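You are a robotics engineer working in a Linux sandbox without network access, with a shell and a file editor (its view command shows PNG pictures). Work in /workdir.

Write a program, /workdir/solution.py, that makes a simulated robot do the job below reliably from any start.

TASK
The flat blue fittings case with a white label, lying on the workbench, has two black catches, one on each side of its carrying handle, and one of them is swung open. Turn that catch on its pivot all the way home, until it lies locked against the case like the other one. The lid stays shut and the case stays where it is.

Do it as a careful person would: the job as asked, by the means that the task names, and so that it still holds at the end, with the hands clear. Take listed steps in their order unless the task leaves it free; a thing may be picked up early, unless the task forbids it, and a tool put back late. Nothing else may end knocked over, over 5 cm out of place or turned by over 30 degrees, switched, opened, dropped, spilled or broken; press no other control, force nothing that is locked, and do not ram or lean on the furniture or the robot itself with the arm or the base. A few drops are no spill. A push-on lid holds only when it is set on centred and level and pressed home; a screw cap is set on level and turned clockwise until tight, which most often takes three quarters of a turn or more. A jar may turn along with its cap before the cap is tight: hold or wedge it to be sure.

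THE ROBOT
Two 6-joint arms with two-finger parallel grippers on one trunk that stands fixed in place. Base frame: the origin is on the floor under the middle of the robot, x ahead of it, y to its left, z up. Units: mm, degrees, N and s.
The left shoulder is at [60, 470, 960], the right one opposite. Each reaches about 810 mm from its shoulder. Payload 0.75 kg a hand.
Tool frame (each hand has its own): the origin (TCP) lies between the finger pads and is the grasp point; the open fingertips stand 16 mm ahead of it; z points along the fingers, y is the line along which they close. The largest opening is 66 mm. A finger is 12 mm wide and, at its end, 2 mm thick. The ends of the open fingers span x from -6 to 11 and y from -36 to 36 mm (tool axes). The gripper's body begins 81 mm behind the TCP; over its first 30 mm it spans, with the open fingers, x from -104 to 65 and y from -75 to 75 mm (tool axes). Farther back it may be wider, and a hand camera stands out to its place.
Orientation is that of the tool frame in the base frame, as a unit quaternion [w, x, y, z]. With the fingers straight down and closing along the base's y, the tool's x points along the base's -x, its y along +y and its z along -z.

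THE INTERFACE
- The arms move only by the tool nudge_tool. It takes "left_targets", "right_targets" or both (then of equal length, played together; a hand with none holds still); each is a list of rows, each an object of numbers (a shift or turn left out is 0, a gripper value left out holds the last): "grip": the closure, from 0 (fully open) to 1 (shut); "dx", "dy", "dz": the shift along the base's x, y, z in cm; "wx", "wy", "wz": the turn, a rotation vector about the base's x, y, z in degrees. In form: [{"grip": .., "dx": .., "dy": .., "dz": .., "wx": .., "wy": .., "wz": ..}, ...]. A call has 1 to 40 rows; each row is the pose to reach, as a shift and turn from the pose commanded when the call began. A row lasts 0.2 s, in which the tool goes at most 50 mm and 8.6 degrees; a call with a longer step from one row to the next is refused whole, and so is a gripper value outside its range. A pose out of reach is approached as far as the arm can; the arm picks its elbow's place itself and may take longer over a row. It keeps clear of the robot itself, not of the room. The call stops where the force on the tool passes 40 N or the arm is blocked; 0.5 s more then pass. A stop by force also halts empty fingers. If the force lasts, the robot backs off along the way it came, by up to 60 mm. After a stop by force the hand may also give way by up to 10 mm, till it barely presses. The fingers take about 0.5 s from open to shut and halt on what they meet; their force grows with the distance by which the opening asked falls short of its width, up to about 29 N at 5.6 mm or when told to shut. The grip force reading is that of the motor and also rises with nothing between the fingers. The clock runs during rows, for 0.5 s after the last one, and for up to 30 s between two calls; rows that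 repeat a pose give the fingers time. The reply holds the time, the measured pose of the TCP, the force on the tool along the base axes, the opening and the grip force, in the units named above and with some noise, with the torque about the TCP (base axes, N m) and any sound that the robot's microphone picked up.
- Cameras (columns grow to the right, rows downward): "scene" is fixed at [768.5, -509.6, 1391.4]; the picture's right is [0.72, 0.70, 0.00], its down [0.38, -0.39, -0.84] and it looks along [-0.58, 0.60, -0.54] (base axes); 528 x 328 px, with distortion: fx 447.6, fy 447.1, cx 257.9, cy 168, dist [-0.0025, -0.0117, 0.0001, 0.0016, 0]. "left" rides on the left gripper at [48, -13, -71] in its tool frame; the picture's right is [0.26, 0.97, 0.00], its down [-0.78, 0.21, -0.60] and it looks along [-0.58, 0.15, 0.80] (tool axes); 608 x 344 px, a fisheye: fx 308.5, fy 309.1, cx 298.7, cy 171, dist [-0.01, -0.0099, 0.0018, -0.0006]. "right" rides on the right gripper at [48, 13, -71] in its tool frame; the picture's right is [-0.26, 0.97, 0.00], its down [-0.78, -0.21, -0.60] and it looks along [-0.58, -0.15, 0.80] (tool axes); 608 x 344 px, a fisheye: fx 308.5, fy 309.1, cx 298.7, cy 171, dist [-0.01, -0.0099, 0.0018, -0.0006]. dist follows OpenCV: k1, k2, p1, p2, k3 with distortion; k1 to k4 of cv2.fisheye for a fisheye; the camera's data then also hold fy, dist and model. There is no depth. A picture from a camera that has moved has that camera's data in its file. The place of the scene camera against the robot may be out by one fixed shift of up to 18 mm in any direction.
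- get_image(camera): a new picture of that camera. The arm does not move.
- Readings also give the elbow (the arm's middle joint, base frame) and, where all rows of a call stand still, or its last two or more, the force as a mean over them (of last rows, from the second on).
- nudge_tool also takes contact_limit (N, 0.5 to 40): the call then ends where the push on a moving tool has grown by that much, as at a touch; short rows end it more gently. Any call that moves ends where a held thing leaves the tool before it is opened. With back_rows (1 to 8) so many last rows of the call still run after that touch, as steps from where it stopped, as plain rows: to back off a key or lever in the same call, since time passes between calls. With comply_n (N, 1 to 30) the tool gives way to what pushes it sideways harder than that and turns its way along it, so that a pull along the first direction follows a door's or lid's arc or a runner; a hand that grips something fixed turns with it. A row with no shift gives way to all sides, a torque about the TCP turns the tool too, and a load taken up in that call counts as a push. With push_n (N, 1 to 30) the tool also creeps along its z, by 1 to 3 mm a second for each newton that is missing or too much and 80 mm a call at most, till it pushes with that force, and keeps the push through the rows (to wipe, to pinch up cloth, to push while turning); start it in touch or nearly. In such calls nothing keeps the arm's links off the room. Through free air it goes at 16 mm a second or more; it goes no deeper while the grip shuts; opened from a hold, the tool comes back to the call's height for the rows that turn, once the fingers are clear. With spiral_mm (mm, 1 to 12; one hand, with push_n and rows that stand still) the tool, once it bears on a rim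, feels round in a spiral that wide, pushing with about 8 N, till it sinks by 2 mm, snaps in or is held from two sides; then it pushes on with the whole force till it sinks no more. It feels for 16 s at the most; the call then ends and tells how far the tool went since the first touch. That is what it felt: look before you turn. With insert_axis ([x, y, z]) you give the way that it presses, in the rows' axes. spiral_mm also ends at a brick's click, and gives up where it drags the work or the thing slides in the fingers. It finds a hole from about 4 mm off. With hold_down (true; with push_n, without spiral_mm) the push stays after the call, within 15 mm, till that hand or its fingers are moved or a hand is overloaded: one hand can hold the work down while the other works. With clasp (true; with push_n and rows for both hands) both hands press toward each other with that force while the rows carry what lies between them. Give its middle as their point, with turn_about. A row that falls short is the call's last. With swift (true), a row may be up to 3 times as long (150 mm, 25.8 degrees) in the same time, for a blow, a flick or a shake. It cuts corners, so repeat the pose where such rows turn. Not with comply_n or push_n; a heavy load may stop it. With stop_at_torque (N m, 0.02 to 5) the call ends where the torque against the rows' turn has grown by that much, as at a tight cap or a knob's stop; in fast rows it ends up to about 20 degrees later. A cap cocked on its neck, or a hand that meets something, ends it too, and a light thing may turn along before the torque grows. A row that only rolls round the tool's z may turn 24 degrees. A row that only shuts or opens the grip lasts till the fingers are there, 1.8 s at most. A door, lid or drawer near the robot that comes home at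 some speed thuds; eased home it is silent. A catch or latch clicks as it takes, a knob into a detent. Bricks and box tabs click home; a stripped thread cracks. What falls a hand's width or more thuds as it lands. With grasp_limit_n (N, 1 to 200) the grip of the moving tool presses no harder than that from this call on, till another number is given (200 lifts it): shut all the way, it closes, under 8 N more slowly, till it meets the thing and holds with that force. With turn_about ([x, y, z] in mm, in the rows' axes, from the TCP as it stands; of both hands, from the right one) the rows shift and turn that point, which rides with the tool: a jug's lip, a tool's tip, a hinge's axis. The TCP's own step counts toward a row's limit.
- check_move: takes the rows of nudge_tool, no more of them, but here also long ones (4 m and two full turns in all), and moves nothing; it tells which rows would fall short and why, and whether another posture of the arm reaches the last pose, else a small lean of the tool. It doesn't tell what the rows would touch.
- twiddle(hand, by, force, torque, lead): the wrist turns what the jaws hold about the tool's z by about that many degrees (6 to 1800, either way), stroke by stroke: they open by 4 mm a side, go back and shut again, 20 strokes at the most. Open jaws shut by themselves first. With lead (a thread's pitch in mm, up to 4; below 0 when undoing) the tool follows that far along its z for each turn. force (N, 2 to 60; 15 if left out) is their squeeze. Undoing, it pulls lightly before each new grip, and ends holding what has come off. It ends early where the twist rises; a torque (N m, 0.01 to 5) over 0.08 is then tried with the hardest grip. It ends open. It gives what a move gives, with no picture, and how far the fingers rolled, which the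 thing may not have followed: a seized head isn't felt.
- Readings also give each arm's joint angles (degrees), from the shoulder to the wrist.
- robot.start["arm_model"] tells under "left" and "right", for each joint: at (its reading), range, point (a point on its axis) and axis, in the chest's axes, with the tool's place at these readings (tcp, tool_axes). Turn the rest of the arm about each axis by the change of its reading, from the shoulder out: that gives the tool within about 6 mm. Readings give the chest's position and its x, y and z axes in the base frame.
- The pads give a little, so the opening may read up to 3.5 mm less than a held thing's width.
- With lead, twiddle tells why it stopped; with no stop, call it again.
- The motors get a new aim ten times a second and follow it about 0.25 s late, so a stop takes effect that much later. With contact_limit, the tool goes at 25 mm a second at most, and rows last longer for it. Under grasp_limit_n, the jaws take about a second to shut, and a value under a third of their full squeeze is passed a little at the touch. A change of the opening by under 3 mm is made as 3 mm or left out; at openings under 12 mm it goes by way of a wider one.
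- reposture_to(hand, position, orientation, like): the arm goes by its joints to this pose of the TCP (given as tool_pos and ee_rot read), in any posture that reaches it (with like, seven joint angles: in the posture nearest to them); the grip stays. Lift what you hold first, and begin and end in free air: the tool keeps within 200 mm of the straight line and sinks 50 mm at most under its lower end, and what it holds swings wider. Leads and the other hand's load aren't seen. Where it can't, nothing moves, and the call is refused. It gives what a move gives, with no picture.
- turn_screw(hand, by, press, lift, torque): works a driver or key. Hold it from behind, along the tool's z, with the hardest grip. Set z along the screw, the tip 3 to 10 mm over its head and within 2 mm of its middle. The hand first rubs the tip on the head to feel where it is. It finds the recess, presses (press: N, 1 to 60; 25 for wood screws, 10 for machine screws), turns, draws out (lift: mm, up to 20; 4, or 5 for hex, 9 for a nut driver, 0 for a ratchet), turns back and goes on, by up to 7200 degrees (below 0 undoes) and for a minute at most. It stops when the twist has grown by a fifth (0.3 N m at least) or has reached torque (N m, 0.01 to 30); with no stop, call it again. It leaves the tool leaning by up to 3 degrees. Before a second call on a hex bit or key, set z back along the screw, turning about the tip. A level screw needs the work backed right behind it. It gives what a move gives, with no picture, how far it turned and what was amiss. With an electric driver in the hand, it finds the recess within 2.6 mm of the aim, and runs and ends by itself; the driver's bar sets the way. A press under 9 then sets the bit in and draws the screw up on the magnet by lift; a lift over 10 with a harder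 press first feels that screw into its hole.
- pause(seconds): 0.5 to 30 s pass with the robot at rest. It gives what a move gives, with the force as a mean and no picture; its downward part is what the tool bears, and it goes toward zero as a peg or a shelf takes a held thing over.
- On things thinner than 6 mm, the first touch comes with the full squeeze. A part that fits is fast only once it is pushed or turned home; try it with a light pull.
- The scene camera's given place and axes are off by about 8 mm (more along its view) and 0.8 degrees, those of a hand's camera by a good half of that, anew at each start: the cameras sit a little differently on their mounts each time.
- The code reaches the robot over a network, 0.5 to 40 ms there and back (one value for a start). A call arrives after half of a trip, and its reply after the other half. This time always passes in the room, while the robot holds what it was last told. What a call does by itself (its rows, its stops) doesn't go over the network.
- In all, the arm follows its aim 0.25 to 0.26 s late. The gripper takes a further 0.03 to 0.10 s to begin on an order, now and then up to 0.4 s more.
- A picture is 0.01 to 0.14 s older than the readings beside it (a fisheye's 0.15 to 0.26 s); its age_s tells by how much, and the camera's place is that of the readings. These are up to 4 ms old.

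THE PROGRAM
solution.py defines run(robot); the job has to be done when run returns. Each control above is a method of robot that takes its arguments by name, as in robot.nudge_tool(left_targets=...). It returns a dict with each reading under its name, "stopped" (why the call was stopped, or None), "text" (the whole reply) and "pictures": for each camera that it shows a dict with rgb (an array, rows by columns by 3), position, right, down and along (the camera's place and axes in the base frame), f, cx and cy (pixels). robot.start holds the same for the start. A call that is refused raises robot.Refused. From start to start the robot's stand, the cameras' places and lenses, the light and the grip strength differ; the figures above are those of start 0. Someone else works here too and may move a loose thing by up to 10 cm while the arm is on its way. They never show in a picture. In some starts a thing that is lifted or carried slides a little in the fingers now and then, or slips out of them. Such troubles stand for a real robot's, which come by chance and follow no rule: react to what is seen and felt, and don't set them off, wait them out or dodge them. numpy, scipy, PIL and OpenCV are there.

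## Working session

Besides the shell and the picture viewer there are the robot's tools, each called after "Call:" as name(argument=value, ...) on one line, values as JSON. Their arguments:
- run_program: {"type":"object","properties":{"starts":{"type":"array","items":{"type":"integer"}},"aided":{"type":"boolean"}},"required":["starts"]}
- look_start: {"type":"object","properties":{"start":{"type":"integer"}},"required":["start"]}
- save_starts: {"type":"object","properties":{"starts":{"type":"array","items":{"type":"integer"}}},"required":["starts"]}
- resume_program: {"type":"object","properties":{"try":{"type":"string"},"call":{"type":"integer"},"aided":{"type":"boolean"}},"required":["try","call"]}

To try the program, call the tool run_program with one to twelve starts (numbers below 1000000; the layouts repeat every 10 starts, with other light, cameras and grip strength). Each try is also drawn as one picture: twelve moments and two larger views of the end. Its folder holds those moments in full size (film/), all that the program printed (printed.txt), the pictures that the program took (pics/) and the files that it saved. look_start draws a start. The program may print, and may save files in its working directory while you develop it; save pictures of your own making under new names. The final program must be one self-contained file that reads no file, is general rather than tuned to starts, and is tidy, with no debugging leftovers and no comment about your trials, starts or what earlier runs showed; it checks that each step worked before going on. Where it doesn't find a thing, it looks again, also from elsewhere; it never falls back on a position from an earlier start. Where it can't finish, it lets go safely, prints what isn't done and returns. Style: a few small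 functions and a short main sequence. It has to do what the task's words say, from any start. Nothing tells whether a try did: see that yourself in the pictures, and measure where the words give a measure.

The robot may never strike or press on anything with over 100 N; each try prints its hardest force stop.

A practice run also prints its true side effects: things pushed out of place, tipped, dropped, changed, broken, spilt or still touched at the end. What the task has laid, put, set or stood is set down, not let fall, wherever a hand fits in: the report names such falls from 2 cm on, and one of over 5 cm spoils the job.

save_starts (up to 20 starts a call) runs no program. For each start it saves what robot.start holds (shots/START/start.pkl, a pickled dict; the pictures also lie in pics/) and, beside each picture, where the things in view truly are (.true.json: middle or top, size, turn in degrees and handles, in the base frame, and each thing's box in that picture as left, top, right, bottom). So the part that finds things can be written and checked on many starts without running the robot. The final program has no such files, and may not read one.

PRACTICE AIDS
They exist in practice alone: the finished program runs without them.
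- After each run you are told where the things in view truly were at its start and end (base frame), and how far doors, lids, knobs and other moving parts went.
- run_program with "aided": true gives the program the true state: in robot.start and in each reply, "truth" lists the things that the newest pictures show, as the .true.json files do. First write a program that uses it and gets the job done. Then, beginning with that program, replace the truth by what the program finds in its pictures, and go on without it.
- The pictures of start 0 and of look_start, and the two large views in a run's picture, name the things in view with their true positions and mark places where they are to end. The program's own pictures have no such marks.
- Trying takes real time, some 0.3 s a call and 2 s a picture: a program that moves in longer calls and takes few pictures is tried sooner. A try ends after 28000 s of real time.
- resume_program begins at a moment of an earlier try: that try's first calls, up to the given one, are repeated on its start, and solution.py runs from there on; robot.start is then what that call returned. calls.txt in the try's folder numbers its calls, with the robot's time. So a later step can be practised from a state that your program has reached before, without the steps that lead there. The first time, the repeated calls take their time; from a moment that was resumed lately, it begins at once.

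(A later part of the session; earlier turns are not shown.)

Call:
run_program(starts=[1010,1121,1232,1343,1454,1565,1676,1787,1898,1909,2011,2124], aided=false)

```text
start 1010: the program ran to its end; ended at 47 s after 38 calls; force stops 0; side effects: none; picture: runs/028_start1010/film.png
truly, at the start (base frame, mm): copper fittings case left catch middle [521.0, -100.0, 890.0], turned to 70.0 degrees (shut 0.0, open 70.0); copper fittings case right catch middle [538.0, -300.0, 913.0], turned to 0.0 degrees (shut 0.0, open 70.0); copper fittings case lid middle [658.0, -200.0, 923.0], turned to -0.0 degrees (shut 0.0, open 110.0); fittings case middle [638.0, -200.0, 887.0], turned -90.0 degrees; aluminium foot block middle [600.0, 130.0, 870.0], turned -87.0 degrees; second clamp jaw middle [641.0, -437.0, 871.0], turned to -0.0 degrees (shut 0.0, open 36.0); aluminium foot block middle [600.0, 250.0, 870.0], turned -89.0 degrees; spring clamp middle [649.0, -466.0, 870.0], turned 2.0 degrees
truly, at the end (base frame, mm): copper fittings case left catch middle [540.0, -99.0, 913.0], turned to 0.0 degrees (shut 0.0, open 70.0); copper fittings case lid middle [660.0, -200.0, 923.0], turned to -0.0 degrees (shut 0.0, open 110.0); fittings case middle [640.0, -200.0, 887.0], turned -90.0 degrees; aluminium foot block middle [600.0, 130.0, 870.0], turned -87.0 degrees; spring clamp middle [823.0, -70.0, 870.0], turned -85.0 degrees; first clamp jaw middle [852.0, -60.0, 871.0], turned to -0.0 degrees (shut 0.0, open 36.0); aluminium foot block middle [600.0, 250.0, 870.0], turned -89.0 degrees
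truly, parts that move: copper fittings case left catch turns from 0 (shut) to 70 (open) degrees: 70 at the start, -0 to 70 on the way, 0 at the end; copper fittings case right catch turns from 0 (shut) to 70 (open) degrees: 0 at the start, 0 to 0 on the way, 0 at the end; copper fittings case lid turns from 0 (shut) to 110 (open) degrees: -0 at the start, -0 to -0 on the way, -0 at the end; second clamp jaw turns from 0 (shut) to 36 (open) degrees: -0 at the start, -0 to -0 on the way, -0 at the end; first clamp jaw turns from 0 (shut) to 36 (open) degrees: -0 at the start, -0 to -0 on the way, -0 at the end; second top drawer slides from 0 (shut) to 315 (open) mm: 0 at the start, 0 to 0 on the way, 0 at the end; vacuum pump switch turns from 0 (shut) to 44 (open) degrees: -0 at the start, -0 to -0 on the way, -0 at the end; third clamp jaw turns from 0 (shut) to 36 (open) degrees: -0 at the start, -0 to -0 on the way, -0 at the end
The catch is locked.

start 1121: the program ran to its end; ended at 46 s after 37 calls; force stops 0; side effects: none; picture: runs/028_start1121/film.png
truly, at the start (base frame, mm): copper fittings case left catch middle [571.0, -50.0, 890.0], turned to 70.0 degrees (shut 0.0, open 70.0); copper fittings case right catch middle [588.0, -250.0, 913.0], turned to 0.0 degrees (shut 0.0, open 70.0); copper fittings case lid middle [708.0, -150.0, 923.0], turned to -0.0 degrees (shut 0.0, open 110.0); fittings case middle [688.0, -150.0, 887.0], turned -90.0 degrees; aluminium foot block middle [650.0, 180.0, 870.0], turned -87.0 degrees
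truly, at the end (base frame, mm): copper fittings case left catch middle [588.0, -50.0, 913.0], turned to 0.0 degrees (shut 0.0, open 70.0); copper fittings case right catch middle [588.0, -250.0, 913.0], turned to 0.0 degrees (shut 0.0, open 70.0); copper fittings case lid middle [708.0, -150.0, 923.0], turned to -0.0 degrees (shut 0.0, open 110.0); fittings case middle [687.0, -150.0, 887.0], turned -90.0 degrees; aluminium foot block middle [650.0, 180.0, 870.0], turned -87.0 degrees; second clamp jaw middle [691.0, -387.0, 871.0], turned to -0.0 degrees (shut 0.0, open 36.0); spring clamp middle [699.0, -416.0, 870.0], turned 2.0 degrees; spring clamp middle [873.0, -20.0, 870.0], turned -85.0 degrees; first clamp jaw middle [902.0, -10.0, 871.0], turned to -0.0 degrees (shut 0.0, open 36.0); aluminium foot block middle [650.0, 300.0, 870.0], turned -89.0 degrees
truly, parts that move: copper fittings case left catch turns from 0 (shut) to 70 (open) degrees: 70 at the start, -0 to 70 on the way, 0 at the end; copper fittings case right catch turns from 0 (shut) to 70 (open) degrees: 0 at the start, 0 to 0 on the way, 0 at the end; copper fittings case lid turns from 0 (shut) to 110 (open) degrees: -0 at the start, -0 to -0 on the way, -0 at the end; second clamp jaw turns from 0 (shut) to 36 (open) degrees: -0 at the start, -0 to -0 on the way, -0 at the end; first clamp jaw turns from 0 (shut) to 36 (open) degrees: -0 at the start, -0 to -0 on the way, -0 at the end; second top drawer slides from 0 (shut) to 315 (open) mm: 0 at the start, 0 to 0 on the way, 0 at the end; vacuum pump switch turns from 0 (shut) to 44 (open) degrees: -0 at the start, -0 to -0 on the way, -0 at the end; drill chuck turns from 0 (shut) to 360 (open) degrees: 0 at the start, 0 to 0 on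 the way, 0 at the end
The catch is locked.

start 1232: the program ran to its end; ended at 53 s after 43 calls; force stops 1, the hardest at 40 N; side effects: none; picture: runs/028_start1232/film.png
truly, at the start (base frame, mm): copper fittings case left catch middle [521.0, -50.0, 890.0], turned to 70.0 degrees (shut 0.0, open 70.0); copper fittings case right catch middle [538.0, -250.0, 913.0], turned to 0.0 degrees (shut 0.0, open 70.0); copper fittings case lid middle [658.0, -150.0, 923.0], turned to -0.0 degrees (shut 0.0, open 110.0); fittings case middle [637.0, -150.0, 887.0], turned -90.0 degrees; second clamp jaw middle [641.0, -387.0, 871.0], turned to -0.0 degrees (shut 0.0, open 36.0); aluminium foot block middle [600.0, 180.0, 870.0], turned -87.0 degrees; spring clamp middle [649.0, -416.0, 870.0], turned 2.0 degrees; aluminium foot block middle [600.0, 300.0, 870.0], turned -89.0 degrees; third clamp jaw middle [653.0, -480.0, 871.0], turned to -0.0 degrees (shut 0.0, open 36.0)
truly, at the end (base frame, mm): copper fittings case left catch middle [542.0, -47.0, 913.0], turned to 0.0 degrees (shut 0.0, open 70.0); copper fittings case right catch middle [539.0, -247.0, 913.0], turned to 0.0 degrees (shut 0.0, open 70.0); copper fittings case lid middle [661.0, -149.0, 923.0], turned to -0.0 degrees (shut 0.0, open 110.0); fittings case middle [640.0, -149.0, 887.0], turned -91.0 degrees; aluminium foot block middle [600.0, 180.0, 870.0], turned -87.0 degrees; second clamp jaw middle [641.0, -387.0, 871.0], turned to -0.0 degrees (shut 0.0, open 36.0); spring clamp middle [823.0, -20.0, 870.0], turned -85.0 degrees; first clamp jaw middle [852.0, -11.0, 871.0], turned to -0.0 degrees (shut 0.0, open 36.0); aluminium foot block middle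 [600.0, 300.0, 870.0], turned -89.0 degrees; pillar drill switch middle [790.0, 220.0, 1174.0], turned to -0.0 degrees (shut 0.0, open 44.0)
truly, parts that move: copper fittings case left catch turns from 0 (shut) to 70 (open) degrees: 70 at the start, -0 to 70 on the way, 0 at the end; copper fittings case right catch turns from 0 (shut) to 70 (open) degrees: 0 at the start, 0 to 0 on the way, 0 at the end; copper fittings case lid turns from 0 (shut) to 110 (open) degrees: -0 at the start, -0 to -0 on the way, -0 at the end; second clamp jaw turns from 0 (shut) to 36 (open) degrees: -0 at the start, -0 to -0 on the way, -0 at the end; third clamp jaw turns from 0 (shut) to 36 (open) degrees: -0 at the start, -0 to -0 on the way, -0 at the end; first clamp jaw turns from 0 (shut) to 36 (open) degrees: -0 at the start, -0 to -0 on the way, -0 at the end; second top drawer slides from 0 (shut) to 315 (open) mm: 0 at the start, 0 to 0 on the way, 0 at the end; vacuum pump switch turns from 0 (shut) to 44 (open) degrees: -0 at the start, -0 to -0 on the way, -0 at the end
Setback: the arm was stopped
The catch is locked.

start 1343: the program ran to its end; ended at 57 s after 42 calls; force stops 0; side effects: none; picture: runs/028_start1343/film.png
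truly, at the start (base frame, mm): copper fittings case left catch middle [521.0, -100.0, 890.0], turned to 70.0 degrees (shut 0.0, open 70.0); copper fittings case right catch middle [538.0, -300.0, 913.0], turned to 0.0 degrees (shut 0.0, open 70.0); copper fittings case lid middle [658.0, -200.0, 923.0], turned to -0.0 degrees (shut 0.0, open 110.0); fittings case middle [638.0, -200.0, 887.0], turned -90.0 degrees; aluminium foot block middle [600.0, 130.0, 870.0], turned -87.0 degrees; second clamp jaw middle [641.0, -437.0, 871.0], turned to -0.0 degrees (shut 0.0, open 36.0); spring clamp middle [649.0, -466.0, 870.0], turned 2.0 degrees; aluminium foot block middle [600.0, 250.0, 870.0], turned -89.0 degrees
truly, at the end (base frame, mm): copper fittings case left catch middle [540.0, -99.0, 913.0], turned to 0.0 degrees (shut 0.0, open 70.0); copper fittings case right catch middle [539.0, -299.0, 913.0], turned to 0.0 degrees (shut 0.0, open 70.0); copper fittings case lid middle [660.0, -200.0, 923.0], turned to -0.0 degrees (shut 0.0, open 110.0); fittings case middle [640.0, -200.0, 887.0], turned -90.0 degrees; aluminium foot block middle [600.0, 130.0, 870.0], turned -87.0 degrees; second clamp jaw middle [641.0, -437.0, 871.0], turned to -0.0 degrees (shut 0.0, open 36.0); spring clamp middle [823.0, -70.0, 870.0], turned -85.0 degrees; spring clamp middle [649.0, -466.0, 870.0], turned 2.0 degrees; first clamp jaw middle [852.0, -60.0, 871.0], turned to -0.0 degrees (shut 0.0, open 36.0); aluminium foot block middle [600.0, 250.0, 870.0], turned -89.0 degrees
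truly, parts that move: copper fittings case left catch turns from 0 (shut) to 70 (open) degrees: 70 at the start, -0 to 70 on the way, 0 at the end; copper fittings case right catch turns from 0 (shut) to 70 (open) degrees: 0 at the start, 0 to 0 on the way, 0 at the end; copper fittings case lid turns from 0 (shut) to 110 (open) degrees: -0 at the start, -0 to -0 on the way, -0 at the end; second clamp jaw turns from 0 (shut) to 36 (open) degrees: -0 at the start, -0 to -0 on the way, -0 at the end; first clamp jaw turns from 0 (shut) to 36 (open) degrees: -0 at the start, -0 to -0 on the way, -0 at the end; second top drawer slides from 0 (shut) to 315 (open) mm: 0 at the start, 0 to 0 on the way, 0 at the end; vacuum pump switch turns from 0 (shut) to 44 (open) degrees: -0 at the start, -0 to -0 on the way, -0 at the end; third clamp jaw turns from 0 (shut) to 36 (open) degrees: -0 at the start, -0 to -0 on the way, -0 at the end
Setback: the case is not where it was expected
The catch is locked.

start 1454: the program ran to its end; ended at 46 s after 37 calls; force stops 0; side effects: none; picture: runs/028_start1454/film.png
truly, at the start (base frame, mm): copper fittings case left catch middle [571.0, -50.0, 890.0], turned to 70.0 degrees (shut 0.0, open 70.0); copper fittings case right catch middle [588.0, -250.0, 913.0], turned to 0.0 degrees (shut 0.0, open 70.0); copper fittings case lid middle [708.0, -150.0, 923.0], turned to -0.0 degrees (shut 0.0, open 110.0); aluminium foot block middle [650.0, 180.0, 870.0], turned -87.0 degrees; fittings case middle [688.0, -150.0, 887.0], turned -90.0 degrees
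truly, at the end (base frame, mm): copper fittings case left catch middle [591.0, -48.0, 913.0], turned to 0.0 degrees (shut 0.0, open 70.0); copper fittings case right catch middle [589.0, -248.0, 913.0], turned to 0.0 degrees (shut 0.0, open 70.0); copper fittings case lid middle [711.0, -149.0, 923.0], turned to -0.0 degrees (shut 0.0, open 110.0); fittings case middle [690.0, -149.0, 887.0], turned -91.0 degrees; aluminium foot block middle [650.0, 180.0, 870.0], turned -87.0 degrees; second clamp jaw middle [691.0, -387.0, 871.0], turned to -0.0 degrees (shut 0.0, open 36.0); spring clamp middle [873.0, -20.0, 870.0], turned -85.0 degrees; spring clamp middle [699.0, -416.0, 870.0], turned 2.0 degrees; first clamp jaw middle [902.0, -10.0, 871.0], turned to -0.0 degrees (shut 0.0, open 36.0); aluminium foot block middle [650.0, 300.0, 870.0], turned -89.0 degrees
truly, parts that move: copper fittings case left catch turns from 0 (shut) to 70 (open) degrees: 70 at the start, -0 to 70 on the way, 0 at the end; copper fittings case right catch turns from 0 (shut) to 70 (open) degrees: 0 at the start, 0 to 0 on the way, 0 at the end; copper fittings case lid turns from 0 (shut) to 110 (open) degrees: -0 at the start, -0 to -0 on the way, -0 at the end; second clamp jaw turns from 0 (shut) to 36 (open) degrees: -0 at the start, -0 to -0 on the way, -0 at the end; first clamp jaw turns from 0 (shut) to 36 (open) degrees: -0 at the start, -0 to -0 on the way, -0 at the end; second top drawer slides from 0 (shut) to 315 (open) mm: 0 at the start, 0 to 0 on the way, 0 at the end; vacuum pump switch turns from 0 (shut) to 44 (open) degrees: -0 at the start, -0 to -0 on the way, -0 at the end; third clamp jaw turns from 0 (shut) to 36 (open) degrees: -0 at the start, -0 to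 -0 on the way, -0 at the end
The catch is locked.

start 1565: the program ran to its end; ended at 45 s after 37 calls; force stops 0; side effects: none; picture: runs/028_start1565/film.png
truly, at the start (base frame, mm): copper fittings case left catch middle [521.0, -50.0, 890.0], turned to 70.0 degrees (shut 0.0, open 70.0); copper fittings case right catch middle [538.0, -250.0, 913.0], turned to 0.0 degrees (shut 0.0, open 70.0); copper fittings case lid middle [658.0, -150.0, 923.0], turned to -0.0 degrees (shut 0.0, open 110.0); fittings case middle [638.0, -150.0, 887.0], turned -90.0 degrees; second clamp jaw middle [641.0, -387.0, 871.0], turned to -0.0 degrees (shut 0.0, open 36.0); aluminium foot block middle [600.0, 180.0, 870.0], turned -87.0 degrees; spring clamp middle [649.0, -416.0, 870.0], turned 2.0 degrees; aluminium foot block middle [600.0, 300.0, 870.0], turned -89.0 degrees; third clamp jaw middle [653.0, -479.0, 871.0], turned to -0.0 degrees (shut 0.0, open 36.0)
truly, at the end (base frame, mm): copper fittings case left catch middle [541.0, -49.0, 913.0], turned to 0.0 degrees (shut 0.0, open 70.0); copper fittings case right catch middle [539.0, -249.0, 913.0], turned to 0.0 degrees (shut 0.0, open 70.0); copper fittings case lid middle [661.0, -150.0, 923.0], turned to -0.0 degrees (shut 0.0, open 110.0); fittings case middle [640.0, -150.0, 887.0], turned -90.0 degrees; aluminium foot block middle [600.0, 180.0, 870.0], turned -87.0 degrees; second clamp jaw middle [641.0, -387.0, 871.0], turned to -0.0 degrees (shut 0.0, open 36.0); spring clamp middle [823.0, -20.0, 870.0], turned -85.0 degrees; spring clamp middle [649.0, -416.0, 870.0], turned 2.0 degrees; first clamp jaw middle [852.0, -10.0, 871.0], turned to -0.0 degrees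 (shut 0.0, open 36.0); aluminium foot block middle [600.0, 300.0, 870.0], turned -89.0 degrees
truly, parts that move: copper fittings case left catch turns from 0 (shut) to 70 (open) degrees: 70 at the start, -0 to 70 on the way, 0 at the end; copper fittings case right catch turns from 0 (shut) to 70 (open) degrees: 0 at the start, 0 to 0 on the way, 0 at the end; copper fittings case lid turns from 0 (shut) to 110 (open) degrees: -0 at the start, -0 to -0 on the way, -0 at the end; second clamp jaw turns from 0 (shut) to 36 (open) degrees: -0 at the start, -0 to -0 on the way, -0 at the end; third clamp jaw turns from 0 (shut) to 36 (open) degrees: -0 at the start, -0 to -0 on the way, -0 at the end; first clamp jaw turns from 0 (shut) to 36 (open) degrees: -0 at the start, -0 to -0 on the way, -0 at the end; second top drawer slides from 0 (shut) to 315 (open) mm: 0 at the start, 0 to 0 on the way, 0 at the end; vacuum pump switch turns from 0 (shut) to 44 (open) degrees: -0 at the start, -0 to -0 on the way, -0 at the end
The catch is locked.

start 1676: the program ran to its end; ended at 48 s after 39 calls; force stops 0; side effects: none; picture: runs/028_start1676/film.png
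truly, at the start (base frame, mm): copper fittings case left catch middle [521.0, -100.0, 890.0], turned to 70.0 degrees (shut 0.0, open 70.0); copper fittings case right catch middle [538.0, -300.0, 913.0], turned to 0.0 degrees (shut 0.0, open 70.0); aluminium foot block middle [600.0, 130.0, 870.0], turned -87.0 degrees; copper fittings case lid middle [658.0, -200.0, 923.0], turned to -0.0 degrees (shut 0.0, open 110.0); fittings case middle [638.0, -200.0, 887.0], turned -90.0 degrees; aluminium foot block middle [600.0, 250.0, 870.0], turned -89.0 degrees
truly, at the end (base frame, mm): copper fittings case left catch middle [536.0, -102.0, 913.0], turned to 0.0 degrees (shut 0.0, open 70.0); copper fittings case right catch middle [537.0, -301.0, 913.0], turned to 0.0 degrees (shut 0.0, open 70.0); copper fittings case lid middle [657.0, -201.0, 923.0], turned to -0.0 degrees (shut 0.0, open 110.0); fittings case middle [636.0, -201.0, 887.0], turned -90.0 degrees; aluminium foot block middle [600.0, 130.0, 870.0], turned -87.0 degrees; spring clamp middle [823.0, -70.0, 870.0], turned -85.0 degrees; first clamp jaw middle [852.0, -60.0, 871.0], turned to -0.0 degrees (shut 0.0, open 36.0); aluminium foot block middle [600.0, 250.0, 870.0], turned -89.0 degrees
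truly, parts that move: copper fittings case left catch turns from 0 (shut) to 70 (open) degrees: 70 at the start, -0 to 70 on the way, 0 at the end; copper fittings case right catch turns from 0 (shut) to 70 (open) degrees: 0 at the start, 0 to 0 on the way, 0 at the end; copper fittings case lid turns from 0 (shut) to 110 (open) degrees: -0 at the start, -0 to -0 on the way, -0 at the end; second clamp jaw turns from 0 (shut) to 36 (open) degrees: -0 at the start, -0 to -0 on the way, -0 at the end; first clamp jaw turns from 0 (shut) to 36 (open) degrees: -0 at the start, -0 to -0 on the way, -0 at the end; second top drawer slides from 0 (shut) to 315 (open) mm: 0 at the start, 0 to 0 on the way, 0 at the end; vacuum pump switch turns from 0 (shut) to 44 (open) degrees: -0 at the start, -0 to -0 on the way, -0 at the end; drill chuck turns from 0 (shut) to 360 (open) degrees: 0 at the start, 0 to 0 on the way, 0 at the end
The catch is locked.

start 1787: the program ran to its end; ended at 47 s after 37 calls; force stops 0; side effects: none; picture: runs/028_start1787/film.png
truly, at the start (base frame, mm): copper fittings case left catch middle [571.0, -50.0, 890.0], turned to 70.0 degrees (shut 0.0, open 70.0); copper fittings case right catch middle [588.0, -250.0, 913.0], turned to 0.0 degrees (shut 0.0, open 70.0); copper fittings case lid middle [708.0, -150.0, 923.0], turned to -0.0 degrees (shut 0.0, open 110.0); fittings case middle [687.0, -150.0, 887.0], turned -90.0 degrees; aluminium foot block middle [650.0, 180.0, 870.0], turned -87.0 degrees
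truly, at the end (base frame, mm): copper fittings case left catch middle [586.0, -50.0, 913.0], turned to 0.0 degrees (shut 0.0, open 70.0); copper fittings case right catch middle [587.0, -250.0, 913.0], turned to 0.0 degrees (shut 0.0, open 70.0); copper fittings case lid middle [707.0, -150.0, 923.0], turned to -0.0 degrees (shut 0.0, open 110.0); fittings case middle [686.0, -150.0, 887.0], turned -90.0 degrees; aluminium foot block middle [650.0, 180.0, 870.0], turned -87.0 degrees; second clamp jaw middle [691.0, -387.0, 871.0], turned to -0.0 degrees (shut 0.0, open 36.0); spring clamp middle [699.0, -416.0, 870.0], turned 2.0 degrees; spring clamp middle [873.0, -20.0, 870.0], turned -85.0 degrees; first clamp jaw middle [902.0, -11.0, 871.0], turned to -0.0 degrees (shut 0.0, open 36.0); third clamp jaw middle [703.0, -480.0, 871.0], turned to -0.0 degrees (shut 0.0, open 36.0); aluminium foot block middle [650.0, 300.0, 870.0], turned -89.0 degrees
truly, parts that move: copper fittings case left catch turns from 0 (shut) to 70 (open) degrees: 70 at the start, -0 to 70 on the way, 0 at the end; copper fittings case right catch turns from 0 (shut) to 70 (open) degrees: 0 at the start, 0 to 0 on the way, 0 at the end; copper fittings case lid turns from 0 (shut) to 110 (open) degrees: -0 at the start, -0 to -0 on the way, -0 at the end; second clamp jaw turns from 0 (shut) to 36 (open) degrees: -0 at the start, -0 to -0 on the way, -0 at the end; first clamp jaw turns from 0 (shut) to 36 (open) degrees: -0 at the start, -0 to -0 on the way, -0 at the end; second top drawer slides from 0 (shut) to 315 (open) mm: 0 at the start, 0 to 0 on the way, 0 at the end; third clamp jaw turns from 0 (shut) to 36 (open) degrees: -0 at the start, -0 to -0 on the way, -0 at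 the end; vacuum pump switch turns from 0 (shut) to 44 (open) degrees: -0 at the start, -0 to -0 on the way, -0 at the end
The catch is locked.

start 1898: the program ran to its end; ended at 45 s after 37 calls; force stops 0; side effects: none; picture: runs/028_start1898/film.png
truly, at the start (base frame, mm): copper fittings case left catch middle [521.0, -50.0, 890.0], turned to 70.0 degrees (shut 0.0, open 70.0); copper fittings case right catch middle [538.0, -250.0, 913.0], turned to 0.0 degrees (shut 0.0, open 70.0); aluminium foot block middle [600.0, 180.0, 870.0], turned -87.0 degrees; copper fittings case lid middle [658.0, -150.0, 923.0], turned to -0.0 degrees (shut 0.0, open 110.0); fittings case middle [637.0, -150.0, 887.0], turned -90.0 degrees; aluminium foot block middle [600.0, 300.0, 870.0], turned -89.0 degrees
truly, at the end (base frame, mm): copper fittings case left catch middle [538.0, -50.0, 913.0], turned to 0.0 degrees (shut 0.0, open 70.0); copper fittings case right catch middle [538.0, -250.0, 913.0], turned to 0.0 degrees (shut 0.0, open 70.0); copper fittings case lid middle [659.0, -150.0, 923.0], turned to -0.0 degrees (shut 0.0, open 110.0); fittings case middle [638.0, -150.0, 887.0], turned -90.0 degrees; aluminium foot block middle [600.0, 180.0, 870.0], turned -87.0 degrees; second clamp jaw middle [641.0, -387.0, 871.0], turned to -0.0 degrees (shut 0.0, open 36.0); spring clamp middle [649.0, -416.0, 870.0], turned 2.0 degrees; spring clamp middle [823.0, -20.0, 870.0], turned -85.0 degrees; first clamp jaw middle [852.0, -11.0, 871.0], turned to -0.0 degrees (shut 0.0, open 36.0); third clamp jaw middle [653.0, -480.0, 871.0], turned to -0.0 degrees (shut 0.0, open 36.0); aluminium foot block middle [600.0, 300.0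, 870.0], turned -89.0 degrees
truly, parts that move: copper fittings case left catch turns from 0 (shut) to 70 (open) degrees: 70 at the start, -0 to 70 on the way, 0 at the end; copper fittings case right catch turns from 0 (shut) to 70 (open) degrees: 0 at the start, 0 to 0 on the way, 0 at the end; copper fittings case lid turns from 0 (shut) to 110 (open) degrees: -0 at the start, -0 to -0 on the way, -0 at the end; second clamp jaw turns from 0 (shut) to 36 (open) degrees: -0 at the start, -0 to -0 on the way, -0 at the end; third clamp jaw turns from 0 (shut) to 36 (open) degrees: -0 at the start, -0 to -0 on the way, -0 at the end; first clamp jaw turns from 0 (shut) to 36 (open) degrees: -0 at the start, -0 to -0 on the way, -0 at the end; second top drawer slides from 0 (shut) to 315 (open) mm: 0 at the start, 0 to 0 on the way, 0 at the end; vacuum pump switch turns from 0 (shut) to 44 (open) degrees: -0 at the start, -0 to -0 on the way, -0 at the end
The catch is locked.

start 1909: the program ran to its end; ended at 52 s after 40 calls; force stops 0; side effects: none; picture: runs/028_start1909/film.png
truly, at the start (base frame, mm): copper fittings case left catch middle [521.0, -100.0, 890.0], turned to 70.0 degrees (shut 0.0, open 70.0); copper fittings case right catch middle [538.0, -300.0, 913.0], turned to 0.0 degrees (shut 0.0, open 70.0); aluminium foot block middle [600.0, 130.0, 870.0], turned -87.0 degrees; copper fittings case lid middle [658.0, -200.0, 923.0], turned to -0.0 degrees (shut 0.0, open 110.0); fittings case middle [637.0, -200.0, 887.0], turned -90.0 degrees; aluminium foot block middle [600.0, 250.0, 870.0], turned -89.0 degrees
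truly, at the end (base frame, mm): copper fittings case left catch middle [542.0, -98.0, 913.0], turned to 0.0 degrees (shut 0.0, open 70.0); copper fittings case lid middle [661.0, -200.0, 923.0], turned to -0.0 degrees (shut 0.0, open 110.0); fittings case middle [640.0, -199.0, 887.0], turned -91.0 degrees; aluminium foot block middle [600.0, 130.0, 870.0], turned -87.0 degrees; spring clamp middle [823.0, -70.0, 870.0], turned -85.0 degrees; first clamp jaw middle [852.0, -61.0, 871.0], turned to -0.0 degrees (shut 0.0, open 36.0); aluminium foot block middle [600.0, 250.0, 870.0], turned -89.0 degrees; vice handle middle [443.0, 480.0, 851.0], turned to 0.0 degrees (shut 0.0, open 360.0)
truly, parts that move: copper fittings case left catch turns from 0 (shut) to 70 (open) degrees: 70 at the start, -0 to 70 on the way, 0 at the end; copper fittings case right catch turns from 0 (shut) to 70 (open) degrees: 0 at the start, 0 to 0 on the way, 0 at the end; copper fittings case lid turns from 0 (shut) to 110 (open) degrees: -0 at the start, -0 to -0 on the way, -0 at the end; vice handle turns from 0 (shut) to 360 (open) degrees: 0 at the start, 0 to 0 on the way, 0 at the end; second clamp jaw turns from 0 (shut) to 36 (open) degrees: -0 at the start, -0 to -0 on the way, -0 at the end; first clamp jaw turns from 0 (shut) to 36 (open) degrees: -0 at the start, -0 to -0 on the way, -0 at the end; second top drawer slides from 0 (shut) to 315 (open) mm: 0 at the start, 0 to 0 on the way, 0 at the end; third clamp jaw turns from 0 (shut) to 36 (open) degrees: -0 at the start, -0 to -0 on the way, -0 at the end
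The catch is locked.

start 2011: the program ran to its end; ended at 79 s after 61 calls; force stops 1, the hardest at 40 N; side effects: none; picture: runs/028_start2011/film.png
truly, at the start (base frame, mm): copper fittings case left catch middle [571.0, -50.0, 890.0], turned to 70.0 degrees (shut 0.0, open 70.0); copper fittings case right catch middle [588.0, -250.0, 913.0], turned to 0.0 degrees (shut 0.0, open 70.0); aluminium foot block middle [650.0, 180.0, 870.0], turned -87.0 degrees
truly, at the end (base frame, mm): copper fittings case left catch middle [582.0, -54.0, 913.0], turned to 0.0 degrees (shut 0.0, open 70.0); copper fittings case right catch middle [585.0, -253.0, 913.0], turned to 0.0 degrees (shut 0.0, open 70.0); copper fittings case lid middle [704.0, -152.0, 923.0], turned to -0.0 degrees (shut 0.0, open 110.0); fittings case middle [684.0, -152.0, 887.0], turned -89.0 degrees; aluminium foot block middle [650.0, 180.0, 870.0], turned -87.0 degrees; second clamp jaw middle [691.0, -387.0, 871.0], turned to -0.0 degrees (shut 0.0, open 36.0); spring clamp middle [873.0, -20.0, 870.0], turned -85.0 degrees; first clamp jaw middle [902.0, -10.0, 871.0], turned to -0.0 degrees (shut 0.0, open 36.0)
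truly, parts that move: copper fittings case left catch turns from 0 (shut) to 70 (open) degrees: 70 at the start, -0 to 70 on the way, 0 at the end; copper fittings case right catch turns from 0 (shut) to 70 (open) degrees: 0 at the start, 0 to 0 on the way, 0 at the end; copper fittings case lid turns from 0 (shut) to 110 (open) degrees: -0 at the start, -0 to -0 on the way, -0 at the end; second clamp jaw turns from 0 (shut) to 36 (open) degrees: -0 at the start, -0 to -0 on the way, -0 at the end; first clamp jaw turns from 0 (shut) to 36 (open) degrees: -0 at the start, -0 to -0 on the way, -0 at the end; second top drawer slides from 0 (shut) to 315 (open) mm: 0 at the start, 0 to 0 on the way, 0 at the end; third clamp jaw turns from 0 (shut) to 36 (open) degrees: -0 at the start, -0 to -0 on the way, -0 at the end; vacuum pump switch turns from 0 (shut) to 44 (open) degrees: -0 at the start, -0 to -0 on the way, -0 at the end
Setback: the arm was stopped
The catch is locked.

start 2124: the program ran to its end; ended at 80 s after 64 calls; force stops 1, the hardest at 40 N; side effects: none; picture: runs/028_start2124/film.png
truly, at the start (base frame, mm): copper fittings case left catch middle [571.0, -50.0, 890.0], turned to 70.0 degrees (shut 0.0, open 70.0); copper fittings case right catch middle [588.0, -250.0, 913.0], turned to 0.0 degrees (shut 0.0, open 70.0); aluminium foot block middle [650.0, 180.0, 870.0], turned -87.0 degrees
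truly, at the end (base frame, mm): copper fittings case left catch middle [593.0, -49.0, 913.0], turned to 0.0 degrees (shut 0.0, open 70.0); copper fittings case right catch middle [590.0, -249.0, 913.0], turned to 0.0 degrees (shut 0.0, open 70.0); copper fittings case lid middle [712.0, -151.0, 923.0], turned to -0.0 degrees (shut 0.0, open 110.0); fittings case middle [691.0, -150.0, 887.0], turned -91.0 degrees; aluminium foot block middle [650.0, 180.0, 870.0], turned -87.0 degrees; second clamp jaw middle [691.0, -387.0, 871.0], turned to -0.0 degrees (shut 0.0, open 36.0); spring clamp middle [873.0, -20.0, 870.0], turned -85.0 degrees; spring clamp middle [699.0, -416.0, 870.0], turned 2.0 degrees; first clamp jaw middle [902.0, -11.0, 871.0], turned to -0.0 degrees (shut 0.0, open 36.0); aluminium foot block middle [650.0, 300.0, 870.0], turned -89.0 degrees; third clamp jaw middle [703.0, -480.0, 871.0], turned to -0.0 degrees (shut 0.0, open 36.0)
truly, parts that move: copper fittings case left catch turns from 0 (shut) to 70 (open) degrees: 70 at the start, -0 to 70 on the way, 0 at the end; copper fittings case right catch turns from 0 (shut) to 70 (open) degrees: 0 at the start, 0 to 0 on the way, 0 at the end; copper fittings case lid turns from 0 (shut) to 110 (open) degrees: -0 at the start, -0 to -0 on the way, -0 at the end; second clamp jaw turns from 0 (shut) to 36 (open) degrees: -0 at the start, -0 to -0 on the way, -0 at the end; first clamp jaw turns from 0 (shut) to 36 (open) degrees: -0 at the start, -0 to -0 on the way, -0 at the end; second top drawer slides from 0 (shut) to 315 (open) mm: 0 at the start, 0 to 0 on the way, 0 at the end; third clamp jaw turns from 0 (shut) to 36 (open) degrees: -0 at the start, -0 to -0 on the way, -0 at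 the end; vacuum pump switch turns from 0 (shut) to 44 (open) degrees: -0 at the start, -0 to -0 on the way, -0 at the end
Setback: the arm was stopped
The catch is locked.
```

```bash
cd /workdir; md5sum solution.py; wc -l solution.py; ls runs | tail -15; for s in 1232 1343 2011 2124; do echo "== $s"; ls runs/028_start$s; cat runs/028_start$s/printed.txt; cut -c1-220 runs/028_start$s/calls.txt; done
```

```text
acfe4ed4bc1729677200e47aefac4632  solution.py
427 solution.py
026_start26
026_start27
027_start28
028_start1010
028_start1121
028_start1232
028_start1343
028_start1454
028_start1565
028_start1676
028_start1787
028_start1898
028_start1909
028_start2011
028_start2124
== 1232
calls.txt
film
film.png
pics
printed.txt
solution.py
Setback: the arm was stopped
The catch is locked.
1 1.4 s nudge_tool
2 2.7 s nudge_tool
3 2.7 s get_image
4 5.7 s nudge_tool
5 5.7 s get_image
6 7.9 s nudge_tool
7 7.9 s get_image
8 10.6 s nudge_tool
9 11.7 s nudge_tool
10 11.7 s get_image
11 12.9 s nudge_tool
12 14.1 s nudge_tool
13 15.2 s nudge_tool
14 16.6 s nudge_tool
15 17.7 s nudge_tool
16 18.6 s nudge_tool
17 20.6 s nudge_tool
18 22.9 s nudge_tool
19 22.9 s get_image
20 24.6 s nudge_tool
21 24.6 s get_image
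22 26.2 s nudge_tool
23 27.5 s nudge_tool
24 29.2 s nudge_tool
25 31.0 s nudge_tool
26 32.5 s nudge_tool
27 33.4 s nudge_tool
28 34.1 s nudge_tool
29 35.6 s nudge_tool
30 36.8 s nudge_tool
31 39.5 s nudge_tool
32 39.5 s get_image
33 42.5 s nudge_tool
34 42.5 s get_image
35 44.7 s nudge_tool
36 44.8 s get_image
37 46.6 s nudge_tool
38 48.9 s nudge_tool
39 48.9 s get_image
40 50.4 s nudge_tool
41 50.5 s get_image
42 52.2 s nudge_tool
43 53.3 s nudge_tool
== 1343
calls.txt
film
film.png
pics
printed.txt
solution.py
Setback: the case is not where it was expected
The catch is locked.
1 1.3 s nudge_tool
2 2.8 s nudge_tool
3 2.9 s get_image
4 5.8 s nudge_tool
5 7.0 s nudge_tool
6 8.8 s nudge_tool
7 8.8 s get_image
8 11.6 s nudge_tool
9 11.6 s get_image
10 15.4 s nudge_tool
11 15.4 s get_image
12 16.8 s nudge_tool
13 17.9 s nudge_tool
14 17.9 s get_image
15 19.1 s nudge_tool
16 20.3 s nudge_tool
17 21.4 s nudge_tool
18 22.7 s nudge_tool
19 23.8 s nudge_tool
20 24.7 s nudge_tool
21 26.6 s nudge_tool
22 28.9 s nudge_tool
23 28.9 s get_image
24 33.1 s nudge_tool
25 33.1 s get_image
26 35.6 s nudge_tool
27 36.9 s nudge_tool
28 38.5 s nudge_tool
29 39.8 s nudge_tool
30 41.1 s nudge_tool
31 42.6 s nudge_tool
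32 43.4 s nudge_tool
33 44.1 s nudge_tool
34 45.8 s nudge_tool
35 46.9 s nudge_tool
36 49.2 s nudge_tool
37 51.5 s nudge_tool
38 51.6 s get_image
39 53.0 s nudge_tool
40 53.0 s get_image
41 55.9 s nudge_tool
42 57.0 s nudge_tool
== 2011
calls.txt
film
film.png
pics
printed.txt
solution.py
Setback: the arm was stopped
The catch is locked.
1 1.3 s nudge_tool
2 3.1 s nudge_tool
3 3.1 s get_image
4 6.1 s nudge_tool
5 6.1 s get_image
6 8.3 s nudge_tool
7 8.3 s get_image
8 11.0 s nudge_tool
9 12.1 s nudge_tool
10 13.1 s nudge_tool
11 13.1 s get_image
12 14.3 s nudge_tool
13 15.4 s nudge_tool
14 16.3 s nudge_tool
15 17.4 s nudge_tool
16 18.6 s nudge_tool
17 19.7 s nudge_tool
18 20.6 s nudge_tool
19 22.6 s nudge_tool
20 24.9 s nudge_tool
21 24.9 s get_image
22 26.4 s nudge_tool
23 26.4 s get_image
24 27.9 s nudge_tool
25 29.2 s nudge_tool
26 31.0 s nudge_tool
27 32.7 s nudge_tool
28 34.4 s nudge_tool
29 35.9 s nudge_tool
30 37.0 s nudge_tool
31 38.5 s nudge_tool
32 39.6 s nudge_tool
33 42.4 s nudge_tool
34 42.4 s get_image
35 45.2 s nudge_tool
36 45.2 s get_image
37 47.4 s nudge_tool
38 47.5 s get_image
39 49.3 s nudge_tool
40 51.6 s nudge_tool
41 51.6 s get_image
42 53.1 s nudge_tool
43 53.1 s get_image
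44 54.6 s nudge_tool
45 55.9 s nudge_tool
46 57.6 s nudge_tool
47 59.4 s nudge_tool
48 61.1 s nudge_tool
49 63.0 s nudge_tool
50 64.7 s nudge_tool
51 66.0 s nudge_tool
52 66.7 s nudge_tool
53 68.8 s nudge_tool
54 69.9 s nudge_tool
55 72.3 s nudge_tool
56 74.6 s nudge_tool
57 74.6 s get_image
58 76.1 s nudge_tool
59 76.1 s get_image
60 77.9 s nudge_tool
61 79.0 s nudge_tool
== 2124
calls.txt
film
film.png
pics
printed.txt
solution.py
Setback: the arm was stopped
The catch is locked.
1 1.3 s nudge_tool
2 3.1 s nudge_tool
3 3.1 s get_image
4 6.1 s nudge_tool
5 6.1 s get_image
6 8.3 s nudge_tool
7 8.4 s get_image
8 11.2 s nudge_tool
9 12.3 s nudge_tool
10 13.2 s nudge_tool
11 13.2 s get_image
12 14.4 s nudge_tool
13 15.6 s nudge_tool
14 16.5 s nudge_tool
15 17.6 s nudge_tool
16 19.0 s nudge_tool
17 20.1 s nudge_tool
18 21.0 s nudge_tool
19 23.0 s nudge_tool
20 25.3 s nudge_tool
21 25.3 s get_image
22 26.8 s nudge_tool
23 26.8 s get_image
24 28.3 s nudge_tool
25 29.7 s nudge_tool
26 31.2 s nudge_tool
27 33.1 s nudge_tool
28 35.2 s nudge_tool
29 36.7 s nudge_tool
30 38.3 s nudge_tool
31 39.4 s nudge_tool
32 42.1 s nudge_tool
33 42.1 s get_image
34 45.0 s nudge_tool
35 45.0 s get_image
36 47.2 s nudge_tool
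37 47.2 s get_image
38 49.1 s nudge_tool
39 51.5 s nudge_tool
40 51.5 s get_image
41 53.0 s nudge_tool
42 53.0 s get_image
43 54.5 s nudge_tool
44 55.9 s nudge_tool
45 57.4 s nudge_tool
46 59.1 s nudge_tool
47 61.3 s nudge_tool
48 62.2 s nudge_tool
49 63.0 s nudge_tool
50 63.8 s nudge_tool
51 64.5 s nudge_tool
52 65.2 s nudge_tool
53 65.9 s nudge_tool
54 66.7 s nudge_tool
55 67.8 s nudge_tool
56 69.7 s nudge_tool
57 71.0 s nudge_tool
58 73.3 s nudge_tool
59 75.6 s nudge_tool
60 75.6 s get_image
61 77.2 s nudge_tool
62 77.2 s get_image
63 78.9 s nudge_tool
64 80.0 s nudge_tool
```

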